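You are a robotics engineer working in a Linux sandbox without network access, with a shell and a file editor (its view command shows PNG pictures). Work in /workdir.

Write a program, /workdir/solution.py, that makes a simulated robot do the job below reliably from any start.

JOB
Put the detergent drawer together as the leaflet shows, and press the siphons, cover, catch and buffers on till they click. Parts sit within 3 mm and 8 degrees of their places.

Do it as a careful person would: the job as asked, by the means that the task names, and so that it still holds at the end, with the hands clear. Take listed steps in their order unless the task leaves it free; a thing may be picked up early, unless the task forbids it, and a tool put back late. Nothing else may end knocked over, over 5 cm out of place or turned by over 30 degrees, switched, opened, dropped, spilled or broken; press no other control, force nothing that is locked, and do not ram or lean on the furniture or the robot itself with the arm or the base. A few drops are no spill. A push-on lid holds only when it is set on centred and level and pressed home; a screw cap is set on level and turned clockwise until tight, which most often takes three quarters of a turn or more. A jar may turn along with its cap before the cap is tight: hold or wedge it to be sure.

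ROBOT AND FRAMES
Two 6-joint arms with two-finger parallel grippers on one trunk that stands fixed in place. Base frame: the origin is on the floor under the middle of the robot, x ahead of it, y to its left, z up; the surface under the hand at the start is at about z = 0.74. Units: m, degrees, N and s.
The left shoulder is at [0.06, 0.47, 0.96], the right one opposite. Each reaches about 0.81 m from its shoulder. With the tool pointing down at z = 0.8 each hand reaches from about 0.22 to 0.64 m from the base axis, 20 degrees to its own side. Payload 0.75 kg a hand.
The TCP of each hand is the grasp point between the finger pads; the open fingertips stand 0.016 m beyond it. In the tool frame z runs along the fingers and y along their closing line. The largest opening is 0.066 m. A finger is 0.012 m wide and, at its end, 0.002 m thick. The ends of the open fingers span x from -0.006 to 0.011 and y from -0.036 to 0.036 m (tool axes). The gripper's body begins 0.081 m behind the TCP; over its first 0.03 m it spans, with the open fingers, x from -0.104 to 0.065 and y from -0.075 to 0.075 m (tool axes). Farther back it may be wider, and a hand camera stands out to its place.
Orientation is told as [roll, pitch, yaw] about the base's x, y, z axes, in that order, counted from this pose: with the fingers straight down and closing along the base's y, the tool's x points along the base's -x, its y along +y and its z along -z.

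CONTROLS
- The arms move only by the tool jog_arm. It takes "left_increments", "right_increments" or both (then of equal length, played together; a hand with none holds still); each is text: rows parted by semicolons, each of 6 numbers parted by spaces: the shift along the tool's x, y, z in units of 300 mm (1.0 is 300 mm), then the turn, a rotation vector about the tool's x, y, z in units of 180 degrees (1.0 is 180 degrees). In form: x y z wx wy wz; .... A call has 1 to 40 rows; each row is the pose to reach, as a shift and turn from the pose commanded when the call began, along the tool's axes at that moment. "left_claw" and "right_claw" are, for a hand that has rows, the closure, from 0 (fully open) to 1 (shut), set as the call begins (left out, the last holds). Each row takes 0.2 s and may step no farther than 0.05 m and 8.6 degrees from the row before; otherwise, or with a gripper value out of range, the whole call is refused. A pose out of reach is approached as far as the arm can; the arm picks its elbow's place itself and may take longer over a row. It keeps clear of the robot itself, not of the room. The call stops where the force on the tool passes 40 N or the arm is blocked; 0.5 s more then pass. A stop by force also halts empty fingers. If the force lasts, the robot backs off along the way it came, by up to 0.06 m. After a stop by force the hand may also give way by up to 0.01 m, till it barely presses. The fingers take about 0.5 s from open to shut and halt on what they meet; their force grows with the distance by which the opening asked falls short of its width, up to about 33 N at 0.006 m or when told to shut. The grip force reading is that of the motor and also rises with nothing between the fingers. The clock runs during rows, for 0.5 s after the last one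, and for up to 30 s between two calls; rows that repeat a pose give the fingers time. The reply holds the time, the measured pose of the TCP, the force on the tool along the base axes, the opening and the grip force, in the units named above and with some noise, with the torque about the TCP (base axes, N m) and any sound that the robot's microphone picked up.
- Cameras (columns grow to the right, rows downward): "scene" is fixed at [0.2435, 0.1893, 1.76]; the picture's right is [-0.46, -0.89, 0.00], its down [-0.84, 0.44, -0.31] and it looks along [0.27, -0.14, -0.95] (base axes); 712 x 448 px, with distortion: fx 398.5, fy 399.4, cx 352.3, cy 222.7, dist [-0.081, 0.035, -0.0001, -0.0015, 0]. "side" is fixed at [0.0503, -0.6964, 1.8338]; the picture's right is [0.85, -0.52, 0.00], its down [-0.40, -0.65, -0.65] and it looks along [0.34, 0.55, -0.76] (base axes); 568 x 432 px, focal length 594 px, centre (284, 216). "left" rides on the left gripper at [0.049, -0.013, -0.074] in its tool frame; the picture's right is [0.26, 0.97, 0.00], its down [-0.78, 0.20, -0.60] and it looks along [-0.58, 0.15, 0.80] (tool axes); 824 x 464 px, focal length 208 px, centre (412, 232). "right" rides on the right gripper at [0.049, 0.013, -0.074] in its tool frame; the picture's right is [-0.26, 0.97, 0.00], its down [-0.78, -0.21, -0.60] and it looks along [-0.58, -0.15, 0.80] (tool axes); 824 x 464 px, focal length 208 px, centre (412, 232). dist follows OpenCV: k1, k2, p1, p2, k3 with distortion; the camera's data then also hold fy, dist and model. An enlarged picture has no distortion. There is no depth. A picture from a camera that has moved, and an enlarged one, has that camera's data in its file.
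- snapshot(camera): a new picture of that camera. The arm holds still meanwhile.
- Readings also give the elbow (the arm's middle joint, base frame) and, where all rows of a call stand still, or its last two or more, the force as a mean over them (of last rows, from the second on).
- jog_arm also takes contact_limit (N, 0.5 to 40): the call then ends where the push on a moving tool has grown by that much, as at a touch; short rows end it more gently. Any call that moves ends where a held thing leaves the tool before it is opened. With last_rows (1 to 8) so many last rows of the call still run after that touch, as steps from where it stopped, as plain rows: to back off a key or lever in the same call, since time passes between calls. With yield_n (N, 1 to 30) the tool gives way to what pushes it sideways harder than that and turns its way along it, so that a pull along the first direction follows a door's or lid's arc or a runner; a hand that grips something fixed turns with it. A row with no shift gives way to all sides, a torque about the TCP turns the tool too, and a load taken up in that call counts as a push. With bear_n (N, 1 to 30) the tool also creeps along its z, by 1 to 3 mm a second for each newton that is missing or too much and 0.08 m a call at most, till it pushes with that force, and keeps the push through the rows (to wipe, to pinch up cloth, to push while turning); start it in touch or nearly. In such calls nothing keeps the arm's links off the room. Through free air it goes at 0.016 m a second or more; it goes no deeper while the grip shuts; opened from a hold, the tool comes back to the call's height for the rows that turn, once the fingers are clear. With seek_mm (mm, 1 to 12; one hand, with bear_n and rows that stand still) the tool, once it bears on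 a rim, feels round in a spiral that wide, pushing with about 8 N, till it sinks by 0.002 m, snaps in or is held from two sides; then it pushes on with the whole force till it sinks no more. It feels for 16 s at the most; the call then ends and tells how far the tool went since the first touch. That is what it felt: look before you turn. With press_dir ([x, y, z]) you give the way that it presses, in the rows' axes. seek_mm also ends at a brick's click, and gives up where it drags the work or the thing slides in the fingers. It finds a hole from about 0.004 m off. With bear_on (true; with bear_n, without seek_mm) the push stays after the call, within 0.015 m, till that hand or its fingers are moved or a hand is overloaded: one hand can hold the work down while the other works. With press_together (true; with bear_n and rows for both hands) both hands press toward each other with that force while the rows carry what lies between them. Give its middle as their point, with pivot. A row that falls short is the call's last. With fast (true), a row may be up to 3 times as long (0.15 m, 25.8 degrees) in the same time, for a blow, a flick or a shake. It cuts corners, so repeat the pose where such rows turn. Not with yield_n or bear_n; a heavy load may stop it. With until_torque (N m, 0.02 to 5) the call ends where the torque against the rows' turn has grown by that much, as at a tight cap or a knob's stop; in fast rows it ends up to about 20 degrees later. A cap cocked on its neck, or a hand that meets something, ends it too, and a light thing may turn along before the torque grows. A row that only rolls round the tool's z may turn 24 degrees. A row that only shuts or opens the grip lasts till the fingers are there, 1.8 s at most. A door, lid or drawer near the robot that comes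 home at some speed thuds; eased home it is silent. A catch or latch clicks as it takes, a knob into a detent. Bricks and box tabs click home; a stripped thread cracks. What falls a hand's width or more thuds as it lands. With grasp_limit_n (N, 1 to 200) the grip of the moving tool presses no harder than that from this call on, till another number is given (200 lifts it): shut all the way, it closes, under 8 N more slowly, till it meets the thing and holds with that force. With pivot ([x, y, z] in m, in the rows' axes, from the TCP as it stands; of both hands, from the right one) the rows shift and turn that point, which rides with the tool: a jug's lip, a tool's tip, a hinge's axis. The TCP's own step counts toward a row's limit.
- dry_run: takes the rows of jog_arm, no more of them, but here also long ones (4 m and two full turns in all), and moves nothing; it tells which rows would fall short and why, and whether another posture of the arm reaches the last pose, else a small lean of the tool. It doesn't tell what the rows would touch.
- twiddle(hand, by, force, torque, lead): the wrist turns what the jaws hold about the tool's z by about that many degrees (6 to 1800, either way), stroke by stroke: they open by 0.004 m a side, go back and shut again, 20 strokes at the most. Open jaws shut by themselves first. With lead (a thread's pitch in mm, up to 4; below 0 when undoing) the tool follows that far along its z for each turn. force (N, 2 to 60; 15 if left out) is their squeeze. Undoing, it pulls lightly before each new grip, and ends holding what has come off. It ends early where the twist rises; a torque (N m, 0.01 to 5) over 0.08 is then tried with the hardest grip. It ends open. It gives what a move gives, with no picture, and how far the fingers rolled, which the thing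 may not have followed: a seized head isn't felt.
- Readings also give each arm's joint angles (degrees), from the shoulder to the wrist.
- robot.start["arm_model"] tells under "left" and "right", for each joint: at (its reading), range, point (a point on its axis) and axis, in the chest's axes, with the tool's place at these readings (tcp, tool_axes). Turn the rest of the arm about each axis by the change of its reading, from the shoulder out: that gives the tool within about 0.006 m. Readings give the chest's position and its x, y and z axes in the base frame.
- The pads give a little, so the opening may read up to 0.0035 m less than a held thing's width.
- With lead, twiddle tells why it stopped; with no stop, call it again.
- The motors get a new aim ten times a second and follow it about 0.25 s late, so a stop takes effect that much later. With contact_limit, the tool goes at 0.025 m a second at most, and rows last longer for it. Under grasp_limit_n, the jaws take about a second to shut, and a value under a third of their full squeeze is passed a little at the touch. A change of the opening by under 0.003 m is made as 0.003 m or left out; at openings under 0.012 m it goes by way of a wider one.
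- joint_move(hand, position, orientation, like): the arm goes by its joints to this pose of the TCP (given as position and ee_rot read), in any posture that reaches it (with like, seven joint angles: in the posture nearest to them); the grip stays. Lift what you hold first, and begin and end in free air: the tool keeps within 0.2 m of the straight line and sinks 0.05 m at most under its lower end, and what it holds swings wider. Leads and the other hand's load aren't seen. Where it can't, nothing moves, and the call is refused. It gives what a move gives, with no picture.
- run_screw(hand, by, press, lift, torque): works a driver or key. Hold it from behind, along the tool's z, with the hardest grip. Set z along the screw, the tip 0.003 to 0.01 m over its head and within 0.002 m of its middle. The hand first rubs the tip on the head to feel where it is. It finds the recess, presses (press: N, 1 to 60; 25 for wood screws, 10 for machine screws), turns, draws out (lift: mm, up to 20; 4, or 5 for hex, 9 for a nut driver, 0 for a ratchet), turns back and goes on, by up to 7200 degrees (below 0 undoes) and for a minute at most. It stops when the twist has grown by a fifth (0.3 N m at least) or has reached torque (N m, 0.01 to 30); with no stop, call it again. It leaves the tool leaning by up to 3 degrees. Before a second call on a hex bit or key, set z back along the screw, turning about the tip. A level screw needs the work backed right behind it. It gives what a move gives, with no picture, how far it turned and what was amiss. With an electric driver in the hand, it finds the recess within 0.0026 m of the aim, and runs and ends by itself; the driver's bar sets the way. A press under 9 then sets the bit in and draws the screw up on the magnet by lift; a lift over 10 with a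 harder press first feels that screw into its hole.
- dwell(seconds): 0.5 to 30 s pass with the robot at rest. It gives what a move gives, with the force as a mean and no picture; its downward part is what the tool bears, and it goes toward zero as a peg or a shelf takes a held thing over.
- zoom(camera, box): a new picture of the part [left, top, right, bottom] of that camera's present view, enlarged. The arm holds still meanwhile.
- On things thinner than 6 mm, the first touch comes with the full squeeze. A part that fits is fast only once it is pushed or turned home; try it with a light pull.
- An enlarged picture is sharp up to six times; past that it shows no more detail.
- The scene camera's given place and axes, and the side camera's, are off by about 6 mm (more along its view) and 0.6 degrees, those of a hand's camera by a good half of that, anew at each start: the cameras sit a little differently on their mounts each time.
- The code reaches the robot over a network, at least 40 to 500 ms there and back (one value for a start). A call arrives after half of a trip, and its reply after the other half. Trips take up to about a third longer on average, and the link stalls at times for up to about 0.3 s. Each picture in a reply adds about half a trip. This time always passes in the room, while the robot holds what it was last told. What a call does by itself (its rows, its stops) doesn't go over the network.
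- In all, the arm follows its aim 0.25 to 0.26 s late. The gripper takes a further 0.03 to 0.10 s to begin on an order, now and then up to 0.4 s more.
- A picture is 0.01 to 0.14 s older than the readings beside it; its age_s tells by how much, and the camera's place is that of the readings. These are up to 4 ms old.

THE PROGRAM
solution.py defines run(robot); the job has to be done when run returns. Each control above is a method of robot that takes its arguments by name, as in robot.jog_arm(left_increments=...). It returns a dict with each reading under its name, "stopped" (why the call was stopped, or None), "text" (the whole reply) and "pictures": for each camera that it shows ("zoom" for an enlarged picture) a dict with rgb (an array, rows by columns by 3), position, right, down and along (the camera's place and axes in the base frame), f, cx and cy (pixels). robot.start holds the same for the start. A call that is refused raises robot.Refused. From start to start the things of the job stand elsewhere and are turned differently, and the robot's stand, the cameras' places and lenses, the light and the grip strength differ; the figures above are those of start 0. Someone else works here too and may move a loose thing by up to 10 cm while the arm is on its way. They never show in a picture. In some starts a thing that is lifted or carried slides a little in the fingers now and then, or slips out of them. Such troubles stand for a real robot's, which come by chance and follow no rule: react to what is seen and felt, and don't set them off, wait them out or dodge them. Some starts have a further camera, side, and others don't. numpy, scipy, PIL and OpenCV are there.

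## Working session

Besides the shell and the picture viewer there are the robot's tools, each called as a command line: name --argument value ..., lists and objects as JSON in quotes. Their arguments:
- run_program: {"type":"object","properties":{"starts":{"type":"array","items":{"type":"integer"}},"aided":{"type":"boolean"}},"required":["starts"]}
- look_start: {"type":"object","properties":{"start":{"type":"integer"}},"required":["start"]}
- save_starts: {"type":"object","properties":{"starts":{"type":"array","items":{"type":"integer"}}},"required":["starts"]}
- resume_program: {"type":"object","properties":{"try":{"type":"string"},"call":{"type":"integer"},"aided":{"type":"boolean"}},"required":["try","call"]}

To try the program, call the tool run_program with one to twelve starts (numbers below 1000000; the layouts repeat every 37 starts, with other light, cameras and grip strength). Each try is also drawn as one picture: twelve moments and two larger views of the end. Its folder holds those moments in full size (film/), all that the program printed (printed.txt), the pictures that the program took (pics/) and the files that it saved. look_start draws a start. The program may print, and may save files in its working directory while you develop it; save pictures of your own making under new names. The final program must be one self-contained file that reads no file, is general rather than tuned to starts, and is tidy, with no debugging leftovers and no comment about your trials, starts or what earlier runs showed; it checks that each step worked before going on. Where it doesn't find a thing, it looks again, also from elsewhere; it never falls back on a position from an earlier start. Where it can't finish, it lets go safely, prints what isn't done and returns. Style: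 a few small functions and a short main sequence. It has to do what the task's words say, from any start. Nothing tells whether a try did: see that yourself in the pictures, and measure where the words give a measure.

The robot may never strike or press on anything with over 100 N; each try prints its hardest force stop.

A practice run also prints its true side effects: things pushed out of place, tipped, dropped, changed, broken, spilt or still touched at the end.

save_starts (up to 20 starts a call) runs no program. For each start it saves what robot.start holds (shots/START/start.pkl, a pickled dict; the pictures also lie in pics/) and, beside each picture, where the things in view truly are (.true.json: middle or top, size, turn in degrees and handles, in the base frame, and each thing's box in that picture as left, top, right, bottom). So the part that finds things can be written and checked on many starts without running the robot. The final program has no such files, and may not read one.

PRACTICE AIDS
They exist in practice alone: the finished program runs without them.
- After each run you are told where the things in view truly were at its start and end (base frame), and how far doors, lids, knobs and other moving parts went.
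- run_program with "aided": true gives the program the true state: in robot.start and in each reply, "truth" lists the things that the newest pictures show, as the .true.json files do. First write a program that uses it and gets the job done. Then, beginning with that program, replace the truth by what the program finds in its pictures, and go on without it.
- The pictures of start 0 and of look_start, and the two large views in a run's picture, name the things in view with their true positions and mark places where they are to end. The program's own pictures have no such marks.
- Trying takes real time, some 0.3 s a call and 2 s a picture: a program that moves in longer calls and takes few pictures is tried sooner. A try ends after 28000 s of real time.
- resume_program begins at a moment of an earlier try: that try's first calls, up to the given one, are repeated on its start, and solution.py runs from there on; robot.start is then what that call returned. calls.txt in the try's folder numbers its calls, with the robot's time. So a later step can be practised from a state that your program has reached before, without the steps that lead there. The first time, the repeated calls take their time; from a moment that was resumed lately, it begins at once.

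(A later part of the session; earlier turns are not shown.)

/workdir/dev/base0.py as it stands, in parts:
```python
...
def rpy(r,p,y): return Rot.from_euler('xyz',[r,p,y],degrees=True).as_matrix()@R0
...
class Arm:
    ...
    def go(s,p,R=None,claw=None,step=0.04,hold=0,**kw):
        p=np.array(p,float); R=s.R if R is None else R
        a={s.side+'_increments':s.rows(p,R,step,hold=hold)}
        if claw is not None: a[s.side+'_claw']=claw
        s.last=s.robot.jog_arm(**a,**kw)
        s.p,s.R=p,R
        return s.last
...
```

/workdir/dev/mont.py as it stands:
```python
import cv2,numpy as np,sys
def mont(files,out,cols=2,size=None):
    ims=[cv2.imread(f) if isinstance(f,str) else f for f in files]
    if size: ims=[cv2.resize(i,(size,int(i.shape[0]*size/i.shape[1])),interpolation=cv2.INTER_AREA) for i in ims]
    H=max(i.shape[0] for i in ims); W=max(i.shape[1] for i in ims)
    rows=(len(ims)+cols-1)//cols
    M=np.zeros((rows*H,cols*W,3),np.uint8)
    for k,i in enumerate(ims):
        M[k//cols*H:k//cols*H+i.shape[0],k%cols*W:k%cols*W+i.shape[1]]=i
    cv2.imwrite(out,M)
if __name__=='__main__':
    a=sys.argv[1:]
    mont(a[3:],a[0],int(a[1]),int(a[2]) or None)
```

```bash
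cd /workdir; head -20 runs/007_start1/printed.txt | cut -c1-150; cat > dev/kin0.py <<'E'
import numpy as np
from scipy.spatial.transform import Rotation as Rot
def Ry(a): c,s=np.cos(a),np.sin(a); return np.array([[c,0,s],[0,1,0],[-s,0,c]])
def Rz(a): c,s=np.cos(a),np.sin(a); return np.array([[c,-s,0],[s,c,0],[0,0,1]])
SH={'left':np.array([0.06,0.47,0.96]),'right':np.array([0.06,-0.47,0.96])}
UP=np.array([0.06,0,0.3]); FORE=0.3; HAND=0.1997
def qread(side,a):
    q=np.radians(np.array(a)[[0,1,3,4,5,6]])
    return q*([-1,1,1,-1,1,-1] if side=='left' else 1)
def chain(side,q):
    S=SH[side]; R1=Rz(q[0]); R2=R1@Ry(q[1]); E=S+R2@UP; R3=R2@Ry(q[2]); W=E+FORE*R3[:,2]
    R4=R3@Rz(q[3]); R5=R4@Ry(q[4]); R6=R5@Rz(q[5]); P=W+HAND*R6[:,2]
    ax=np.array([[0,0,1],R1[:,1],R1[:,1],R3[:,2],R4[:,1],R5[:,2]]); pt=np.array([S,S,E,W,W,W])
    return P,R6,ax,pt
def fk(side,q): return chain(side,q)[:2]
def jac(side,q):
    P,R,ax,pt=chain(side,q); return np.vstack([np.cross(ax,P-pt).T,ax.T])
def ik(side,P,R):
    d=P-HAND*R[:,2]-SH[side]; q1=np.arctan2(d[1],d[0]); r=np.hypot(d[0],d[1]); D=np.linalg.norm(d); L=np.linalg.norm(UP); off=np.arctan2(UP[0],UP[2])
    c=(D*D-L*L-FORE**2)/(2*L*FORE)
    if c>1: return None
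    b=np.arccos(c); a=np.arctan2(r,d[2])-np.arctan2(FORE*np.sin(b),L+FORE*np.cos(b))
    q2=a-off; q3=b+off
    M=(Rz(q1)@Ry(q2+q3)).T@R
    return np.array([q1,q2,q3,np.arctan2(M[1,2],M[0,2]),np.arccos(np.clip(M[2,2],-1,1)),np.arctan2(M[2,1],-M[2,0])])
E
python3 -c "
import sys; sys.path.insert(0,'dev')
from kin0 import *; from base0 import rpy
import pickle
np.set_printoptions(precision=2,suppress=True,linewidth=200)
o=pickle.load(open('runs/007_start1/out.pkl','rb'))
for s in ('left','right'):
    m=o['start']['arm_model'][s]; q=qread(s,m['at']); P,R=fk(s,q); print((P-[0,0,.96]-m['tcp'])*1000, (R.T-m['tool_axes']).ravel()*1000, np.linalg.norm(np.array(m['tcp'])-m['point'][5]))
for e in o['out'][:6]+o['out'][16:24]:
    s=e['side']; r=e['r']; q=qread(s,r[s+'_joint angles']); P,R=fk(s,q); Pm=np.array(r[s+'_position']); Rm=rpy(*r[s+'_ee_rot'])
    c=e['pic']; Rc=np.c_[c['right'],c['down'],c['along']]
    qi=ik(s,Pm,Rm)
    print(s,np.degrees(q),(P-Pm)*1000, np.degrees(qi-q) if qi is not None else None, Rm.T@(c['position']-Pm)*1000,(Rm.T@Rc).T.ravel()*100)
print(o['out'][1]['r']['text'])
"

```

```text
left [0.45  0.118 0.95 ] 0 None [0.4485, 0.118, 0.9511] [-0.5, 0.2, 0.0] [-13.5, 12.9, -3.7]
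left [ 0.45  -0.082  0.95 ] 0 None [0.4519, 0.0495, 0.9547] [-0.7, -0.2, 0.0] [-8.9, 11.2, -2.4]
left [ 0.5   -0.082  0.87 ] 0 None [0.4675, 0.0523, 0.9143] [0.2, 0.6, 0.2] [-7.4, 7.1, 0.9]
left [ 0.52  -0.002  0.85 ] 0 None [0.4902, 0.1336, 0.8835] [0.4, 1.2, 0.4] [19.2, -14.4, 0.8]
left [ 0.52  -0.162  0.85 ] 0 None [0.488, 0.0655, 0.8901] [0.3, 0.8, -0.1] [-2.8, 2.1, -0.2]
left [ 0.55  -0.032  0.87 ] -45 None [0.5187, 0.197, 0.9028] [-0.8, 0.8, -44.6] [19.9, -11.8, 0.1]
left [0.55  0.018 0.87 ] -90 None [0.5178, 0.2449, 0.904] [-1.1, -0.1, -89.9] [16.4, -8.6, -0.2]
left [ 0.55  -0.082  0.85 ] -90 None [0.5173, 0.1448, 0.894] [-0.2, -0.5, -90.2] [-13.8, 9.3, -2.3]
left [0.55  0.118 0.88 ] -90 None [0.5185, 0.3437, 0.9124] [-1.2, -0.4, -89.7] [16.6, -4.2, 0.7]
left [0.63  0.168 0.9  ] -90 None [0.5973, 0.3963, 0.9399] [-0.3, -0.9, -89.6] [-21.1, 2.3, -4.0]
left [0.43  0.168 0.9  ] -45 None [0.3993, 0.3958, 0.9385] [-0.8, -0.3, -45.0] [11.5, -2.6, -0.2]
left [ 0.5   -0.082  0.9  ] 0 None [0.4689, 0.1474, 0.9456] [-0.6, -0.1, -0.3] [-15.0, 10.7, -4.1]
left [ 0.55  -0.082  0.87 ] 45 None [0.5179, 0.1456, 0.9147] [-0.3, 0.4, 44.8] [-17.5, 12.5, -2.7]
left [ 0.55  -0.132  0.87 ] 90 None [0.5189, 0.1045, 0.9156] [-0.5, 0.6, 83.6] [-11.3, 9.8, -1.9]
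left [ 0.55  -0.052  0.85 ] 90 None [0.5266, 0.1871, 0.8794] [1.5, -0.1, 83.9] [19.2, -12.1, -0.8]
left [ 0.45  -0.082  0.92 ] 0 None [0.4261, 0.1639, 0.9544] [-0.1, 0.4, -6.0] [11.8, -9.5, -1.2]
right [ 0.45  -0.282  0.95 ] 0 None [0.4478, -0.2822, 0.949] [0.3, 0.0, 0.1] [-10.5, -4.7, -2.4]
right [ 0.45  -0.082  0.95 ] 0 None [0.4493, -0.0839, 0.9489] [-0.1, 0.0, 0.3] [-14.7, -14.2, -3.3]
right [ 0.5   -0.082  0.87 ] 0 None [0.4992, -0.0848, 0.8696] [-0.3, 0.1, -0.1] [-14.7, -13.7, -0.3]
right [ 0.52  -0.002  0.85 ] 0 None [0.5036, -0.0718, 0.8677] [0.0, -0.2, 0.2] [-6.4, -5.5, 0.1]
[ 0.14 -0.28 -0.11] [-0.04  0.7   0.8   0.75 -0.02  0.02 -0.83  0.08  0.06] 0.19983007781612858
[ 0.26  0.28 -0.04] [-0.03 -0.91  0.68 -0.92 -0.05  0.03 -0.75 -0.01  0.  ] 0.19972022932091785
left [-42.   35.9  57.4  -0.5  86.5 -41.9] [ 0.27 -0.4  -0.23] [ 0.01 -0.11  0.15 -0.01 -0.03 -0.06] [ 48.56 -12.65 -74.72] [ 25.64  96.66  -0.04 -77.58  20.55 -59.64 -57.64  15.32  80.26]
left [-46.9  56.8  17.8  -0.4 104.8 -47. ] [ 0.14 -0.41 -0.65] [-0.   -0.57  1.    0.06 -0.48  0.01] [ 48.14 -12.61 -74.62] [ 25.75  96.63  -0.08 -77.62  20.64 -59.59 -57.56  15.4   80.31]
left [-45.6  61.7  15.9  -0.4 103.  -45.8] [-0.22 -0.14 -0.17] [-0.01 -0.11  0.18  0.1  -0.11 -0.07] [ 48.15 -12.87 -76.25] [ 25.65  96.65   0.4  -77.47  20.81 -59.7  -57.79  15.01  80.21]
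left [-37.9  44.9  54.1  -0.4  82.2 -38.2] [ 0.1  -0.33  0.07] [ 0.03 -0.08  0.17 -0.03 -0.09  0.  ] [ 48.2  -12.94 -76.2 ] [ 25.67  96.65   0.44 -77.29  20.81 -59.94 -58.02  15.04  80.05]
left [-43.2  65.3  13.5  -0.4 102.  -43.2] [ 0.52  0.22 -0.66] [-0.07 -0.53  0.94  0.06 -0.42 -0.03] [ 48.14 -12.39 -75.5 ] [ 25.73  96.64   0.19 -77.52  20.75 -59.68 -57.71  15.21  80.23]
left [-30.5  40.7  58.2  -0.5  82.1  14.2] [ 0.55  0.48 -0.56] [-0.04 -0.11  0.09 -0.09 -0.01 -0.06] [ 48.65 -12.59 -74.66] [ 25.68  96.65  -0.01 -77.58  20.61 -59.64 -57.64  15.32  80.27]
right [25.7 16.4 89.5  0.3 74.  25.5] [ 0.25  0.07 -0.03] [ 0.01 -0.07  0.09 -0.02 -0.06  0.04] [ 49.38  12.37 -73.54] [-25.55  96.68  -0.   -77.63 -20.52 -59.59 -57.6  -15.23  80.31]
right [44.8 43.1 44.9 -0.1 92.  44.4] [ 0.22  0.22 -0.08] [-0.01 -0.02  0.03  0.03  0.07  0.09] [ 49.44  12.13 -73.32] [-25.53  96.69  -0.03 -77.61 -20.51 -59.62 -57.65 -15.2   80.29]
right [41.3 57.6 32.7 -0.1 90.  41.3] [ 0.07  0.24 -0.78] [ 0.01 -0.16  0.16 -0.06 -0.03  0.11] [ 49.15  12.33 -73.48] [-25.46  96.71  -0.04 -77.7  -20.49 -59.54 -57.58 -15.12  80.35]
right [41.9 66.1 16.2 -0.1 97.6 41.7] [ 0.41 -0.28 -0.52] [ 0.06 -0.45  0.8  -0.03 -0.4   0.04] [ 49.2   12.37 -73.57] [-25.64  96.65  -0.04 -77.65 -20.62 -59.56 -57.58 -15.22  80.33]
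right [28.1 36.4 75.1  0.  69.7 28.3] [ 0.08  0.1  -0.84] [-0.   -0.2   0.19 -0.01 -0.16  0.  ] [ 49.    12.49 -73.35] [-25.56  96.67   0.09 -77.68 -20.5  -59.55 -57.55 -15.28  80.33]
right [ 29.4  43.   57.2   0.2  79.9 -15.6] [ 0.07  0.15 -0.24] [-0.01 -0.09  0.12 -0.   -0.07  0.06] [ 49.45  12.83 -73.46] [-25.54  96.69  -0.09 -77.64 -20.57 -59.57 -57.61 -15.14  80.33]
right [ 24.8  39.4  65.9   0.2  76.  -65.1] [ 0.53  0.41 -0.17] [-0.01 -0.12  0.18 -0.01 -0.02  0.04] [ 49.16  13.5  -73.57] [-25.59  96.67  -0.15 -77.55 -20.61 -59.68 -57.72 -15.16  80.25]
right [ 34.1  51.5  44.9   0.2  83.8 -56. ] [0.15 0.2  0.06] [-0.03 -0.08  0.17  0.05 -0.09 -0.05] [ 48.95  13.77 -73.61] [-25.58  96.68  -0.09 -77.6  -20.59 -59.61 -57.64 -15.18  80.28]
time_s: 9.8
left_position: [0.4519, 0.0495, 0.9547]
left_ee_rot: [-0.7, -0.2, 0.0]
left_force: [-8.9, 11.2, -2.4]
left_ft_torque: [-0.23, -0.13, -0.05]
left_gripper_width: 0.066
left_grip_force: 0.0
left_joint angles: [46.9, 56.8, 0.0, 17.8, 0.4, 104.8, 47.0]
left_elbow: [0.2539, 0.2629, 1.0749]
left hand out of reach, approached as far as the arm can: row 2 (row 2: the arm is stretched; short by 0.014 m and 0.0 degrees)
right_position: [0.2207, -0.5013, 0.9992]
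right_ee_rot: [0.4, -0.1, 0.0]
right_force: [6.0, -0.4, 1.3]
right_ft_torque: [-0.12, -0.16, 0.03]
right_gripper_width: 0.066
right_grip_force: 0.1
right_joint angles: [-11.4, -37.3, 0.0, 134.1, 0.4, 83.2, -11.6]
right_elbow: [-0.0721, -0.443, 1.2351]
left joints allow a turn about the tool's z of: [220.0, -120.0]
chest position: [0.0001, 0.0, 0.96]
chest axes: [[1.0, 0.0, 0.0], [0.0, 1.0, 0.0], [0.0, 0.0, 1.0]]
```

```bash
cd /workdir
cat dev/base0.py dev/kin0.py > solution.py; cat >> solution.py <<'E'
def tilt(az,t,yaw):
    a=np.radians(az); return Rot.from_rotvec(np.radians(t)*np.array([np.sin(a),-np.cos(a),0])).as_matrix()@rpy(0,0,yaw)
def run(robot):
    R=Arm(robot,'right'); log=[]
    def rec(tag):
        r=R.last; log.append(dict(tag=tag,cmd=(R.p.copy(),R.R.copy()),r={k:v for k,v in r.items() if k not in('pictures','truth')}))
    def dw(t): R.last=robot.dwell(seconds=t); rec('dwell%g'%t)
    for P0,Q in (([0.52,-0.12,0.87],tilt(38,30,38)),([0.42,-0.28,0.85],rpy(0,0,0))):
        P0=np.array(P0)
        R.go(P0+[0,0,0.03],Q); rec('above'); R.go(P0,Q); rec('go')
        for t in (0.5,0.5,1,2,4,8): dw(t)
        for ax in range(3):
            for k in [1,2,3,4,5,6,5,4,3,2,1,0,-1,-2,-3,-4,-3,-2,-1,0]:
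                R.go(P0+np.eye(3)[ax]*0.001*k); rec('ax%d %d'%(ax,k))
        R.go(P0+[0,0,0.02]); rec('up')
        for t in (0.5,0.5,1,2,4,8): dw(t)
    pickle.dump(log,open('out.pkl','wb'))
E
```

```text
(no output)
```

run_program --starts '[1]'

```text
start 1: the program ran to its end; ended at 192 s after 150 calls; force stops 0; side effects: none; picture: runs/008_start1/film.png
truly, at the start (base frame, m): long divider middle [0.529, 0.188, 0.768], turned 3.0 degrees; long divider middle [0.532, 0.14, 0.768], turned 3.0 degrees; liquid gate middle [0.675, -0.268, 0.776], turned -110.0 degrees; prewash baffle middle [0.72, -0.285, 0.776], turned -110.0 degrees; powder sieve middle [0.75, -0.383, 0.771], turned -96.0 degrees; drawer front middle [0.652, 0.301, 0.77], turned -97.0 degrees; blue siphon middle [0.526, -0.273, 0.76], turned -96.0 degrees; pink siphon middle [0.532, -0.314, 0.76], turned -59.0 degrees; softener cover middle [0.571, -0.405, 0.749], turned -76.0 degrees; rubber buffer middle [0.399, -0.246, 0.748], turned -63.0 degrees; rubber buffer middle [0.389, -0.316, 0.748], turned -121.0 degrees; release catch middle [0.478, -0.402, 0.749], turned -88.0 degrees; detergent drawer middle [0.55, -0.082, 0.773], turned -90.0 degrees; divider holder middle [0.531, 0.166, 0.748], turned -87.0 degrees; gate holder middle [0.697, -0.276, 0.748], turned -110.0 degrees
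truly, at the end (base frame, m): long divider middle [0.529, 0.188, 0.768], turned 3.0 degrees; long divider middle [0.532, 0.14, 0.768], turned 3.0 degrees; liquid gate middle [0.675, -0.268, 0.776], turned -110.0 degrees; prewash baffle middle [0.72, -0.285, 0.776], turned -110.0 degrees; powder sieve middle [0.75, -0.383, 0.771], turned -96.0 degrees; drawer front middle [0.652, 0.301, 0.77], turned -97.0 degrees; blue siphon middle [0.526, -0.273, 0.76], turned -96.0 degrees; pink siphon middle [0.532, -0.314, 0.76], turned -59.0 degrees; softener cover middle [0.571, -0.405, 0.749], turned -76.0 degrees; rubber buffer middle [0.399, -0.246, 0.748], turned -63.0 degrees; rubber buffer middle [0.389, -0.316, 0.748], turned -121.0 degrees; release catch middle [0.478, -0.402, 0.749], turned -88.0 degrees; detergent drawer middle [0.55, -0.082, 0.773], turned -90.0 degrees; gate holder middle [0.697, -0.276, 0.748], turned -110.0 degrees; divider holder middle [0.531, 0.166, 0.748], turned -87.0 degrees
```

```bash
cd /workdir; python3 -c "
import sys; sys.path.insert(0,'dev')
from kin0 import *; from base0 import rpy
import pickle
np.set_printoptions(precision=2,suppress=True,linewidth=200)
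s='right'
for e in pickle.load(open('runs/008_start1/out.pkl','rb')):
    r=e['r']; Pm=np.array(r[s+'_position']); Rm=rpy(*r[s+'_ee_rot']); qc=ik(s,*e['cmd']); qi=ik(s,Pm,Rm); q=qread(s,r[s+'_joint angles'])
    tau=jac(s,q).T@np.r_[r[s+'_force'],r[s+'_ft_torque']]
    print('%-9s %5.1f'%(e['tag'],r['time_s']),(Pm-e['cmd'][0])*1000,np.degrees(qi-qc),tau)
"

```

```text
above       2.1 [-2.8  0.6  0. ] [ 0.39 -0.   -0.28 -0.82  1.08  1.16] [ 0.14  0.91  3.54 -0.05  2.21 -0.05]
go          2.9 [0.  3.  5.8] [ 0.35 -0.27 -0.68 -0.6   0.75  0.9 ] [ 0.49 -2.56 -2.1  -0.04 -0.64 -0.1 ]
dwell0.5    4.1 [0.1 3.  5.3] [ 0.34 -0.25 -0.57 -0.59  0.52  0.88] [ 0.3  -2.8  -2.34  0.   -0.71 -0.04]
dwell0.5    5.2 [0.  3.  4.8] [ 0.35 -0.22 -0.52 -0.6   0.44  0.89] [ 0.04 -2.15 -1.61 -0.07 -0.4  -0.05]
dwell1      6.9 [-0.2  2.8  4.3] [ 0.34 -0.19 -0.51 -0.6   0.49  0.89] [ 0.55 -1.96 -1.59  0.04 -0.47 -0.04]
dwell2      9.6 [-0.5  2.5  3.6] [ 0.32 -0.2  -0.34 -0.48  0.33  0.85] [ 0.15 -1.71 -1.26 -0.1  -0.3  -0.09]
dwell4     14.2 [-0.8  2.1  2.8] [ 0.3  -0.18 -0.25 -0.47  0.32  0.83] [ 0.07 -1.36 -0.4  -0.03  0.13 -0.02]
dwell8     22.9 [-1.   1.8  1.4] [ 0.29 -0.04 -0.27 -0.46  0.4   0.81] [-0.01 -0.99 -0.21 -0.04  0.14 -0.04]
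ax0 1      23.7 [-1.8  1.5  1.3] [ 0.34 -0.17 -0.01 -0.59  0.27  0.88] [ 0.72 -0.1   2.33  0.04  1.34 -0.07]
ax0 2      24.6 [-2.   0.8  0.6] [ 0.28 -0.17  0.11 -0.54  0.26  0.79] [ 0.54  0.4   3.35 -0.04  1.88 -0.09]
ax0 3      25.5 [-2.6  0.2 -0.1] [ 0.27 -0.22  0.31 -0.53  0.21  0.77] [ 0.48  0.67  3.55 -0.04  2.   -0.1 ]
ax0 4      26.3 [-3.2  0.4  0.2] [ 0.31 -0.35  0.51 -0.47  0.03  0.66] [ 0.06  0.38  3.33 -0.15  1.86 -0.12]
ax0 5      27.2 [-2.5  0.4  0.4] [ 0.26 -0.27  0.33 -0.43  0.14  0.58] [ 0.38  0.67  3.67 -0.08  2.06 -0.11]
ax0 6      28.1 [-3.  -0.1  0.5] [ 0.23 -0.4   0.54 -0.3   0.05  0.53] [-0.21  0.63  3.31 -0.12  1.81 -0.07]
ax0 5      28.9 [-1.8  0.   0.6] [ 0.15 -0.23  0.21 -0.24  0.21  0.42] [ 0.39  0.69  3.27 -0.05  1.76 -0.08]
ax0 4      29.8 [-0.7  0.   0.6] [ 0.07 -0.08 -0.06 -0.17  0.34  0.29] [-0.09 -0.2   1.51 -0.11  0.97 -0.06]
ax0 3      30.7 [0.3 0.  0.5] [ 0.    0.07 -0.31 -0.11  0.44  0.18] [-0.12 -1.2  -0.71 -0.03 -0.05 -0.  ]
ax0 2      31.6 [1.4 0.1 0.5] [-0.05  0.2  -0.5  -0.15  0.4   0.26] [-0.37 -0.95 -1.07 -0.06 -0.32 -0.01]
ax0 1      32.4 [ 1.8 -0.4 -0.9] [-0.12  0.4  -0.64 -0.09  0.54  0.31] [-0.73 -0.83 -2.31 -0.07 -1.11  0.04]
ax0 0      33.3 [ 2.6 -0.5 -1.2] [-0.21  0.53 -0.8   0.08  0.58  0.01] [-0.24 -1.05 -2.16  0.04 -0.99  0.07]
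ax0 -1     34.2 [ 2.3 -0.7 -3. ] [-0.19  0.7  -0.8  -0.03  0.6   0.21] [-0.01 -0.68 -2.82  0.1  -1.47  0.06]
ax0 -2     35.0 [ 1.8 -0.7 -4.9] [-0.15  0.84 -0.67 -0.06  0.44  0.26] [-0.17  0.07 -2.7   0.06 -1.57  0.06]
ax0 -3     35.9 [ 1.7 -0.9 -5.6] [-0.17  0.9  -0.68 -0.05  0.47  0.24] [-0.37 -0.7  -3.32  0.02 -1.76  0.05]
ax0 -4     36.8 [ 2.  -1.1 -6.2] [-0.21  1.01 -0.78 -0.01  0.57  0.18] [ 0.15  0.05 -2.73  0.14 -1.58  0.07]
ax0 -3     37.6 [ 0.9 -1.1 -6.2] [-0.13  0.86 -0.51 -0.08  0.45  0.31] [ 0.06  0.28 -1.26  0.09 -0.72  0.05]
ax0 -2     38.5 [-0.1 -1.1 -6.1] [-0.03  0.72 -0.27 -0.26  0.35  0.45] [ 0.58  0.94  0.33  0.08  0.04 -0.02]
ax0 -1     39.4 [-1.1 -1.  -6. ] [ 0.03  0.58 -0.05 -0.23  0.27  0.39] [ 0.11  1.57  2.04 -0.05  0.85 -0.05]
ax0 0      40.2 [-1.9 -0.9 -5.8] [ 0.1   0.46  0.12 -0.29  0.21  0.5 ] [ 0.46  1.33  2.06  0.03  0.91 -0.04]
ax1 1      41.1 [-1.8 -2.1 -5.4] [-0.03  0.31  0.3  -0.18  0.18  0.3 ] [-0.21  2.01  3.   -0.06  1.28  0.  ]
ax1 2      42.0 [-1.1 -2.5 -4.8] [-0.14  0.28  0.27  0.02  0.15  0.12] [-0.67  1.18  3.11 -0.04  1.56  0.07]
ax1 3      42.9 [-0.5 -2.7 -3.3] [-0.2   0.13  0.29  0.08  0.08  0.02] [-0.72  1.18  3.29 -0.06  1.63  0.04]
ax1 4      43.7 [-0.8 -2.1 -2.8] [-0.12  0.07  0.33  0.01  0.    0.14] [-0.42  1.25  3.45  0.01  1.75  0.07]
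ax1 5      44.6 [-0.7 -2.7 -2.5] [-0.16 -0.01  0.41 -0.04  0.    0.24] [-0.45  0.93  3.43 -0.01  1.81  0.05]
ax1 6      45.5 [-1.  -2.2 -1.2] [-0.07 -0.15  0.42 -0.21  0.03  0.37] [-0.69  0.68  3.28 -0.04  1.73  0.08]
ax1 5      46.3 [-0.7 -1.  -0.9] [ 0.02 -0.01  0.1  -0.29  0.21  0.52] [-0.17 -0.2   2.15 -0.04  1.36 -0.01]
ax1 4      47.2 [-0.6 -0.  -0.9] [ 0.09  0.11 -0.11 -0.27  0.3   0.47] [ 0.19 -0.22  0.31 -0.04  0.22 -0.06]
ax1 3      48.1 [-0.7  1.  -0.9] [ 0.21  0.2  -0.28 -0.47  0.38  0.66] [ 0.54 -0.68 -0.67  0.01 -0.24 -0.07]
ax1 2      48.9 [-0.7  2.  -1. ] [ 0.3   0.32 -0.46 -0.56  0.45  0.82] [ 0.72 -1.04 -0.75  0.04 -0.21 -0.07]
ax1 1      49.8 [-0.7  2.4 -1.6] [ 0.34  0.41 -0.51 -0.6   0.39  0.89] [-0.21 -1.46 -2.73 -0.1  -1.25 -0.06]
ax1 0      50.7 [-0.5  1.4 -3. ] [ 0.23  0.53 -0.5  -0.51  0.46  0.72] [ 0.21 -0.22 -2.34 -0.03 -1.28 -0.06]
ax1 -1     51.5 [ 0.1  1.5 -2.6] [ 0.2   0.59 -0.68 -0.48  0.59  0.67] [ 0.09 -0.31 -1.7  -0.05 -0.86 -0.04]
ax1 -2     52.4 [ 0.   2.2 -3.1] [ 0.28  0.69 -0.76 -0.55  0.56  0.79] [-0.26 -0.89 -2.73 -0.1  -1.36 -0.05]
ax1 -3     53.3 [-0.2  2.1 -4.5] [ 0.28  0.82 -0.72 -0.56  0.5   0.81] [ 0.45  0.14 -2.23 -0.   -1.27 -0.07]
ax1 -4     54.1 [-0.8  2.  -5.8] [ 0.25  0.88 -0.59 -0.27  0.41  0.45] [ 0.27 -0.18 -2.58 -0.11 -1.44 -0.14]
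ax1 -3     55.0 [-0.5  0.5 -5.8] [ 0.11  0.77 -0.38 -0.22  0.32  0.37] [-0.12  0.48 -1.31 -0.08 -0.93 -0.05]
ax1 -2     55.9 [-0.6 -0.5 -5.7] [ 0.04  0.64 -0.18 -0.25  0.24  0.41] [-0.6   0.44 -0.78 -0.05 -0.64  0.04]
ax1 -1     56.8 [-0.5 -1.5 -5.6] [-0.08  0.54 -0.02 -0.03  0.18  0.21] [-0.27  0.58 -0.06  0.02 -0.26  0.04]
ax1 0      57.6 [-0.9 -2.  -5.6] [-0.08  0.43  0.17 -0.12  0.1   0.38] [ 0.08  0.75  0.33  0.11 -0.09  0.06]
ax2 1      58.5 [-1.3 -2.4 -6.7] [-0.09  0.51  0.2  -0.12  0.19  0.36] [-0.27  1.96  2.75  0.02  1.16  0.05]
ax2 2      59.4 [-1.5 -2.4 -7.6] [-0.08  0.6   0.19 -0.13  0.21  0.39] [ 0.65  2.26  2.72  0.11  1.06 -0.01]
ax2 3      60.2 [-1.4 -2.3 -8.3] [-0.07  0.68  0.19 -0.13  0.13  0.39] [-0.03  2.6   3.25  0.04  1.3   0.03]
ax2 4      61.1 [-1.3 -2.2 -8.9] [-0.07  0.8   0.08 -0.14  0.22  0.4 ] [-0.5   2.27  2.75 -0.04  1.08  0.04]
ax2 5      62.0 [-1.4 -2.1 -9.7] [-0.05  0.86  0.13 -0.15  0.1   0.42] [-0.41  2.32  2.82 -0.03  1.1   0.03]
ax2 6      62.9 [ -1.5  -2.2 -10.5] [-0.06  0.94  0.12 -0.15  0.13  0.42] [-0.51  2.62  2.84 -0.    1.05  0.07]
ax2 5      63.7 [-1.6 -2.1 -9.2] [-0.04  0.83  0.05 -0.17  0.32  0.45] [-0.38  2.19  2.55  0.05  0.96  0.1 ]
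ax2 4      64.6 [-1.5 -1.9 -8. ] [-0.05  0.72  0.02 -0.07  0.36  0.28] [-0.66  1.51  1.55 -0.08  0.68  0.04]
ax2 3      65.5 [-1.4 -1.8 -6.7] [-0.05  0.63 -0.09 -0.08  0.56  0.29] [-0.66  1.42  1.48 -0.06  0.72  0.06]
ax2 2      66.3 [-0.9 -1.7 -5.4] [-0.07  0.55 -0.2  -0.06  0.65  0.24] [-0.46  0.54  0.24 -0.03  0.15  0.04]
ax2 1      67.2 [-0.5 -1.4 -4.1] [-0.07  0.45 -0.22 -0.05  0.57  0.24] [-0.56  0.19  0.07 -0.07  0.15  0.04]
ax2 0      68.0 [ 0.  -0.8 -2.6] [-0.05  0.37 -0.33 -0.07  0.56  0.27] [-0.56  0.21  0.44 -0.07  0.37  0.02]
ax2 -1     68.9 [ 0.3 -0.5 -1.4] [-0.    0.3  -0.42 -0.29  0.62  0.5 ] [-0.06 -0.62 -0.52  0.01 -0.02  0.02]
ax2 -2     69.8 [ 0.6 -0.2  0.2] [ 0.    0.12 -0.33 -0.29  0.41  0.51] [ 0.52 -1.14 -0.71  0.09 -0.06 -0.  ]
ax2 -3     70.7 [0.9 0.  1.3] [-0.    0.04 -0.39 -0.29  0.45  0.5 ] [-0.3  -1.25 -0.99 -0.04 -0.19  0.02]
ax2 -4     71.5 [1.  0.1 2.3] [ 0.   -0.03 -0.49 -0.29  0.61  0.51] [ 0.45 -1.7  -0.87  0.11 -0.03 -0.  ]
ax2 -3     72.4 [1.  0.1 1.2] [ 0.    0.08 -0.43 -0.29  0.45  0.51] [ 0.33 -0.84  0.21  0.11  0.31  0.04]
ax2 -2     73.3 [1.  0.1 0.1] [ 0.    0.17 -0.37 -0.29  0.3   0.5 ] [ 0.02 -0.08  0.38  0.01  0.13  0.  ]
ax2 -1     74.2 [ 0.7  0.  -1.1] [ 0.01  0.27 -0.32 -0.3   0.25  0.52] [-0.11 -0.09  0.75 -0.02  0.34 -0.01]
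ax2 0      75.1 [ 0.6 -0.2 -2.2] [ 0.    0.33 -0.2  -0.28  0.06  0.5 ] [-0.17  0.29  0.43 -0.02  0.06  0.02]
up         76.0 [ -2.5  -2.6 -17.1] [-0.04  1.56  0.18 -0.09  0.16  0.29] [0.13 3.17 1.94 0.05 0.38 0.01]
dwell0.5   77.2 [ -2.4  -2.6 -16.1] [-0.05  1.45  0.2  -0.08  0.15  0.27] [-0.52  3.37  1.77 -0.06  0.19  0.04]
dwell0.5   78.3 [ -2.2  -2.2 -15.4] [-0.02  1.46  0.03 -0.1   0.31  0.31] [ 0.04  3.71  1.79 -0.01  0.12 -0.01]
dwell1     80.0 [ -1.9  -2.  -14.6] [-0.03  1.41 -0.02 -0.1   0.31  0.31] [-0.18  3.15  1.61 -0.03  0.15 -0.  ]
dwell2     82.6 [ -1.6  -1.7 -13.5] [-0.02  1.35 -0.12 -0.1   0.36  0.32] [-0.32  2.63  0.82 -0.02 -0.21  0.04]
dwell4     87.3 [ -1.1  -1.5 -11.8] [-0.04  1.22 -0.17 -0.08  0.35  0.29] [-0.18  2.    0.34 -0.02 -0.35  0.02]
dwell8     96.0 [-0.6 -1.1 -9.4] [ 0.    1.01 -0.2  -0.28  0.28  0.49] [ 0.18  1.7   0.35  0.06 -0.21  0.02]
above      98.0 [ 0.3  0.8 -3.9] [ 0.14  0.57 -0.04 -0.15 -0.35 -0.08] [-0.08  0.11 -3.47 -0.12 -2.54 -0.04]
go         98.9 [1.8 1.5 6.4] [ 0.12 -0.65 -0.4  -0.13  0.43  0.19] [-0.18 -1.39 -1.18 -0.17 -0.09 -0.02]
dwell0.5  100.0 [1.7 1.7 5.2] [ 0.15 -0.53 -0.33 -0.13  0.24  0.22] [ 0.06 -1.47 -1.35 -0.12 -0.13 -0.08]
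dwell0.5  101.2 [1.5 1.6 5. ] [ 0.15 -0.54 -0.26 -0.13  0.18  0.22] [ 0.15 -1.3  -1.31  0.02 -0.18 -0.02]
dwell1    102.9 [1.2 1.5 4.7] [ 0.14 -0.51 -0.24 -0.07  0.22  0.17] [-0.14 -1.6  -1.18 -0.15 -0.01 -0.05]
dwell2    105.5 [1.  1.6 4.1] [ 0.2  -0.44 -0.22 -0.18  0.17  0.3 ] [-0.11 -1.39 -1.27 -0.15 -0.15 -0.05]
dwell4    110.2 [0.5 1.3 3.7] [ 0.18 -0.45 -0.12 -0.12  0.17  0.25] [-0.31 -0.87 -0.51 -0.2   0.1  -0.04]
dwell8    118.8 [0.  1.1 2.9] [ 0.16 -0.4  -0.02 -0.06  0.1   0.2 ] [-0.03 -0.59 -0.07 -0.07  0.23 -0.05]
ax0 1     119.7 [-1.   1.1  2.8] [ 0.23 -0.52  0.21 -0.06 -0.    0.26] [ 0.29 -0.12  1.46  0.11  1.1   0.03]
ax0 2     120.6 [-2.   1.1  2.1] [ 0.31 -0.51  0.36 -0.11 -0.02  0.28] [ 0.53  0.34  2.65  0.16  1.61 -0.03]
ax0 3     121.6 [-2.6  1.   1.6] [ 0.32 -0.5   0.46 -0.06 -0.04  0.25] [ 0.23  0.73  3.45  0.01  1.86 -0.03]
ax0 4     122.5 [-2.2  1.   1.4] [ 0.29 -0.43  0.38 -0.06 -0.04  0.22] [ 0.19  1.08  3.48  0.03  1.71 -0.01]
ax0 5     123.3 [-1.7  1.2  1.8] [ 0.3  -0.43  0.3  -0.11 -0.04  0.27] [ 0.08  0.83  3.19 -0.02  1.63  0.  ]
ax0 6     124.2 [-2.4  1.2  1.5] [ 0.35 -0.5   0.48 -0.11 -0.16  0.31] [0.32 0.28 3.14 0.09 1.82 0.01]
ax0 5     125.1 [-1.2  1.1  1.4] [ 0.26 -0.33  0.22 -0.11 -0.07  0.22] [ 0.16 -0.19  1.75  0.03  1.27 -0.  ]
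ax0 4     126.0 [-0.2  1.2  1.4] [ 0.21 -0.18 -0.02 -0.11  0.03  0.17] [ 0.21 -0.72  0.51  0.02  0.74 -0.04]
ax0 3     126.8 [0.9 1.2 1.4] [ 0.14 -0.03 -0.27 -0.11  0.12  0.1 ] [ 0.06 -1.05 -1.32 -0.02 -0.29 -0.01]
ax0 2     127.7 [1.8 1.2 1.1] [ 0.08  0.12 -0.45 -0.11  0.16  0.04] [ 0.03 -0.86 -2.2  -0.01 -0.94 -0.04]
ax0 1     128.8 [ 2.   0.6 -0.1] [-0.03  0.28 -0.44 -0.06  0.07 -0.1 ] [-0.13 -0.74 -2.44 -0.11 -1.15 -0.05]
ax0 0     129.6 [ 1.5 -0.1 -1.6] [-0.07  0.39 -0.28 -0.11 -0.07 -0.11] [-0.35 -0.58 -2.78 -0.23 -1.43 -0.05]
ax0 -1    130.5 [ 1.1 -0.3 -2.5] [-0.11  0.52 -0.27  0.01 -0.02 -0.02] [-0.38  0.04 -1.86 -0.28 -1.3  -0.05]
ax0 -2    131.4 [ 1.9 -0.2 -2.6] [-0.2   0.62 -0.42  0.11 -0.03 -0.16] [-0.43 -0.29 -2.85 -0.29 -1.72 -0.05]
ax0 -3    132.2 [ 1.1  0.  -3.5] [-0.12  0.74 -0.41  0.12  0.07 -0.19] [-0.06 -0.25 -3.08 -0.13 -1.79 -0.04]
ax0 -4    133.1 [ 1.3 -0.8 -4. ] [-0.21  0.84 -0.45  0.07  0.15 -0.26] [ 0.27 -0.22 -3.3  -0.05 -1.87 -0.11]
ax0 -3    134.0 [ 0.2 -0.9 -4. ] [-0.18  0.73 -0.27  0.13  0.16 -0.25] [-0.09  0.32 -2.75 -0.16 -1.79 -0.06]
ax0 -2    134.8 [-0.8 -0.8 -4. ] [-0.08  0.55  0.02  0.07 -0.04 -0.12] [ 0.04  0.53 -0.27 -0.09 -0.48 -0.06]
ax0 -1    135.7 [-1.8 -0.8 -3.8] [-0.01  0.4   0.23  0.07 -0.09 -0.05] [ 0.22  1.61  1.66 -0.07  0.29 -0.09]
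ax0 0     136.6 [-2.7 -0.2 -3.4] [ 0.13  0.27  0.34  0.07 -0.08 -0.02] [ 0.01  1.61  2.53 -0.11  0.89 -0.05]
ax1 1     137.4 [-1.7 -0.8 -2.6] [-0.04  0.21  0.27  0.12 -0.07 -0.2 ] [-0.04  1.15  2.66 -0.11  1.09 -0.06]
ax1 2     138.3 [-1.6 -1.7 -2.2] [-0.15  0.11  0.33  0.12 -0.04 -0.22] [ 0.    1.4   2.95 -0.08  1.18 -0.04]
ax1 3     139.2 [-1.5 -1.6 -1.9] [-0.15  0.1   0.28  0.12  0.02 -0.22] [-0.25  1.23  2.6  -0.24  1.06 -0.06]
ax1 4     140.0 [-1.7 -1.7 -1.3] [-0.15 -0.    0.3   0.12  0.1  -0.22] [ 0.02  1.35  2.39 -0.12  0.85 -0.06]
ax1 5     140.9 [-2.  -1.6 -1.1] [-0.11 -0.06  0.35  0.12  0.11 -0.18] [ 0.09  1.49  3.31 -0.04  1.51 -0.02]
ax1 6     141.8 [-2.  -1.1 -0.5] [-0.07 -0.16  0.38  0.17  0.04 -0.17] [ 0.08  0.99  3.07 -0.02  1.45 -0.01]
ax1 5     142.7 [-1.9  0.2 -0.4] [ 0.08 -0.06  0.19  0.17  0.13 -0.02] [ 0.19  0.6   2.33  0.01  1.23 -0.02]
ax1 4     143.5 [-1.7  1.2 -0.3] [ 0.19  0.03  0.02  0.17  0.21 -0.01] [ 0.32  0.06  0.58  0.05  0.38 -0.02]
ax1 3     144.4 [-1.2  0.9 -0.3] [ 0.14  0.03  0.02  0.11  0.13 -0.02] [0.29 0.1  0.41 0.08 0.24 0.  ]
ax1 2     145.3 [-0.5  0.9 -0.5] [ 0.1   0.15 -0.12  0.11  0.16 -0.07] [ 0.23 -0.29 -1.04  0.03 -0.44 -0.03]
ax1 1     146.1 [-0.5  1.9 -0.5] [ 0.22  0.22 -0.24  0.11  0.2   0.06] [ 0.49 -0.22 -0.67  0.14 -0.3  -0.02]
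ax1 0     147.0 [-0.1  1.9 -0.6] [ 0.2   0.28 -0.33  0.11  0.22  0.03] [ 0.01 -0.48 -1.36 -0.06 -0.61 -0.03]
ax1 -1    147.9 [ 0.2  2.  -0.5] [ 0.19  0.32 -0.41  0.11  0.27  0.03] [ 0.08 -0.12 -1.07  0.02 -0.59  0.01]
ax1 -2    148.8 [ 0.8  2.6 -0.4] [ 0.23  0.43 -0.62  0.11  0.37  0.06] [-0.06 -0.7  -2.7  -0.08 -1.32 -0.01]
ax1 -3    149.6 [ 1.   2.7 -0.6] [ 0.23  0.49 -0.67  0.11  0.36  0.06] [-0.05 -0.92 -2.43 -0.1  -1.09 -0.04]
ax1 -4    150.5 [ 1.1  3.1 -0.6] [ 0.27  0.53 -0.74  0.11  0.38  0.11] [ 0.1  -0.24 -2.13 -0.03 -1.13 -0.04]
ax1 -3    151.4 [ 1.   2.  -0.6] [ 0.14  0.44 -0.58  0.11  0.32 -0.02] [-0.13 -0.67 -2.31 -0.12 -1.09 -0.03]
ax1 -2    152.2 [ 0.9  1.  -0.7] [-0.    0.41 -0.52  0.17  0.37 -0.2 ] [ 0.19 -0.11 -1.27 -0.01 -0.65 -0.07]
ax1 -1    153.1 [ 0.8  0.  -0.7] [-0.12  0.33 -0.38  0.17  0.32 -0.32] [-0.11  0.44 -0.9  -0.14 -0.76 -0.06]
ax1 0     154.0 [ 0.6 -0.5 -0.7] [-0.17  0.26 -0.27  0.17  0.27 -0.27] [-0.03  0.74  0.65 -0.1  -0.03 -0.04]
ax2 1     154.8 [ 0.5 -0.5 -1.6] [-0.16  0.35 -0.2   0.17  0.12 -0.26] [-0.11  0.14 -1.05 -0.11 -0.8  -0.03]
ax2 2     155.7 [ 0.4 -0.5 -2.6] [-0.16  0.44 -0.12  0.17 -0.05 -0.25] [ 0.22  0.17 -1.44 -0.   -1.16 -0.06]
ax2 3     156.6 [ 0.  -0.9 -3.7] [-0.18  0.59 -0.12  0.17  0.01 -0.28] [-0.03  1.21  0.52 -0.1  -0.33 -0.05]
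ax2 4     157.4 [-0.5 -0.5 -4.6] [-0.12  0.7  -0.08  0.23 -0.04 -0.25] [-0.37  0.65 -0.51 -0.21 -0.77 -0.02]
ax2 5     158.3 [-1.5 -0.9 -5.2] [-0.09  0.67  0.11  0.18 -0.06 -0.19] [ 0.08  1.79  0.48 -0.05 -0.57 -0.02]
ax2 6     159.2 [-1.5 -0.9 -6. ] [-0.11  0.8   0.08  0.23 -0.08 -0.24] [ 0.19  1.57  1.11  0.   -0.07 -0.06]
ax2 5     160.1 [-1.4 -0.8 -4.8] [-0.08  0.64  0.06  0.18  0.01 -0.18] [ 0.58  1.42  0.89  0.15 -0.14 -0.03]
ax2 4     160.9 [-1.4 -0.5 -3.7] [-0.04  0.55 -0.04  0.18  0.21 -0.15] [-0.16  0.71 -0.24 -0.09 -0.29 -0.01]
ax2 3     161.8 [-0.8 -0.1 -2.8] [-0.05  0.49 -0.16  0.23  0.25 -0.18] [ 0.22  0.58 -0.69  0.05 -0.5  -0.02]
ax2 2     162.7 [-0.8  0.  -1.8] [-0.02  0.35 -0.15  0.17  0.29 -0.12] [ 0.25  0.14 -1.15  0.07 -0.66 -0.04]
ax2 1     163.5 [-0.1  0.4 -0.7] [-0.04  0.28 -0.3   0.23  0.37 -0.16] [-0.08  0.11 -0.03 -0.08  0.1  -0.05]
ax2 0     164.4 [-0.1  0.5  0.3] [ 0.    0.13 -0.29  0.17  0.42 -0.1 ] [-0.03  0.05 -0.03 -0.12  0.1  -0.07]
ax2 -1    165.3 [0.9 0.8 1.5] [-0.07  0.02 -0.38  0.27  0.36 -0.22] [-0.18 -0.64 -0.93 -0.13 -0.18 -0.04]
ax2 -2    166.2 [1.3 1.  2.4] [-0.02 -0.11 -0.38  0.16  0.31 -0.11] [-0.11 -0.97 -0.91 -0.12 -0.03 -0.05]
ax2 -3    167.0 [1.7 1.7 3.1] [ 0.02 -0.15 -0.47  0.21  0.31 -0.1 ] [-0.36 -1.19 -1.69 -0.17 -0.49 -0.02]
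ax2 -4    167.9 [2.  1.8 3.9] [-0.01 -0.26 -0.48  0.26  0.28 -0.16] [ 0.17 -1.33 -0.73  0.02  0.22 -0.04]
ax2 -3    168.8 [1.9 1.8 2.8] [-0.01 -0.15 -0.39  0.26  0.1  -0.16] [-0.07 -0.44  0.18 -0.04  0.12 -0.  ]
ax2 -2    169.6 [1.5 1.6 1.7] [ 0.02 -0.03 -0.34  0.21  0.06 -0.1 ] [-0.04 -0.47  0.18 -0.05  0.14 -0.03]
ax2 -1    170.5 [1.4 1.5 0.7] [ 0.01  0.05 -0.25  0.21 -0.12 -0.11] [ 0.03 -0.21  0.24 -0.03  0.08 -0.03]
ax2 0     171.4 [ 1.3  1.4 -0.5] [ 0.02  0.23 -0.27  0.16 -0.15 -0.07] [-0.06 -0.33 -0.74 -0.07 -0.54 -0.03]
up        172.2 [-3.5 -1.5 -9.9] [-0.06  1.08  0.51  0.24 -0.34 -0.19] [ 0.34  1.99  1.21  0.09 -0.19 -0.01]
dwell0.5  173.4 [-3.4 -1.4 -9.4] [-0.05  1.05  0.44  0.24 -0.25 -0.18] [-0.05  2.1   0.78 -0.08 -0.53 -0.02]
dwell0.5  174.6 [-3.  -1.2 -8.5] [-0.03  0.98  0.35  0.19 -0.17 -0.13] [ 0.27  2.2   0.62  0.07 -0.67  0.  ]
dwell1    176.2 [-2.7 -1.1 -8. ] [-0.06  0.91  0.36  0.24 -0.24 -0.19] [-0.03  2.1   0.34 -0.03 -0.81 -0.  ]
dwell2    178.9 [-2.5 -0.7 -7.2] [-0.02  0.88  0.22  0.24 -0.07 -0.15] [ 0.12  1.73 -0.09  0.04 -0.92 -0.03]
dwell4    183.5 [-2.  -0.7 -6.3] [-0.05  0.74  0.24  0.23 -0.18 -0.18] [ 0.12  1.68  0.06  0.05 -0.8   0.01]
dwell8    192.2 [-1.2 -0.5 -4.8] [-0.1   0.64  0.06  0.28 -0.03 -0.25] [-0.15  0.77 -0.36 -0.11 -0.65  0.  ]
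```

```bash
cd /workdir
python3 -c "
import pickle,sys,cv2; sys.path.insert(0,'dev')
from mont import mont
o=pickle.load(open('runs/007_start1/out.pkl','rb'))['out']
mont([o[i]['pic']['rgb'][:,:,::-1] for i in (7,18,19,23)],'v/a.png',2)
"
```

```text
(no output)
```

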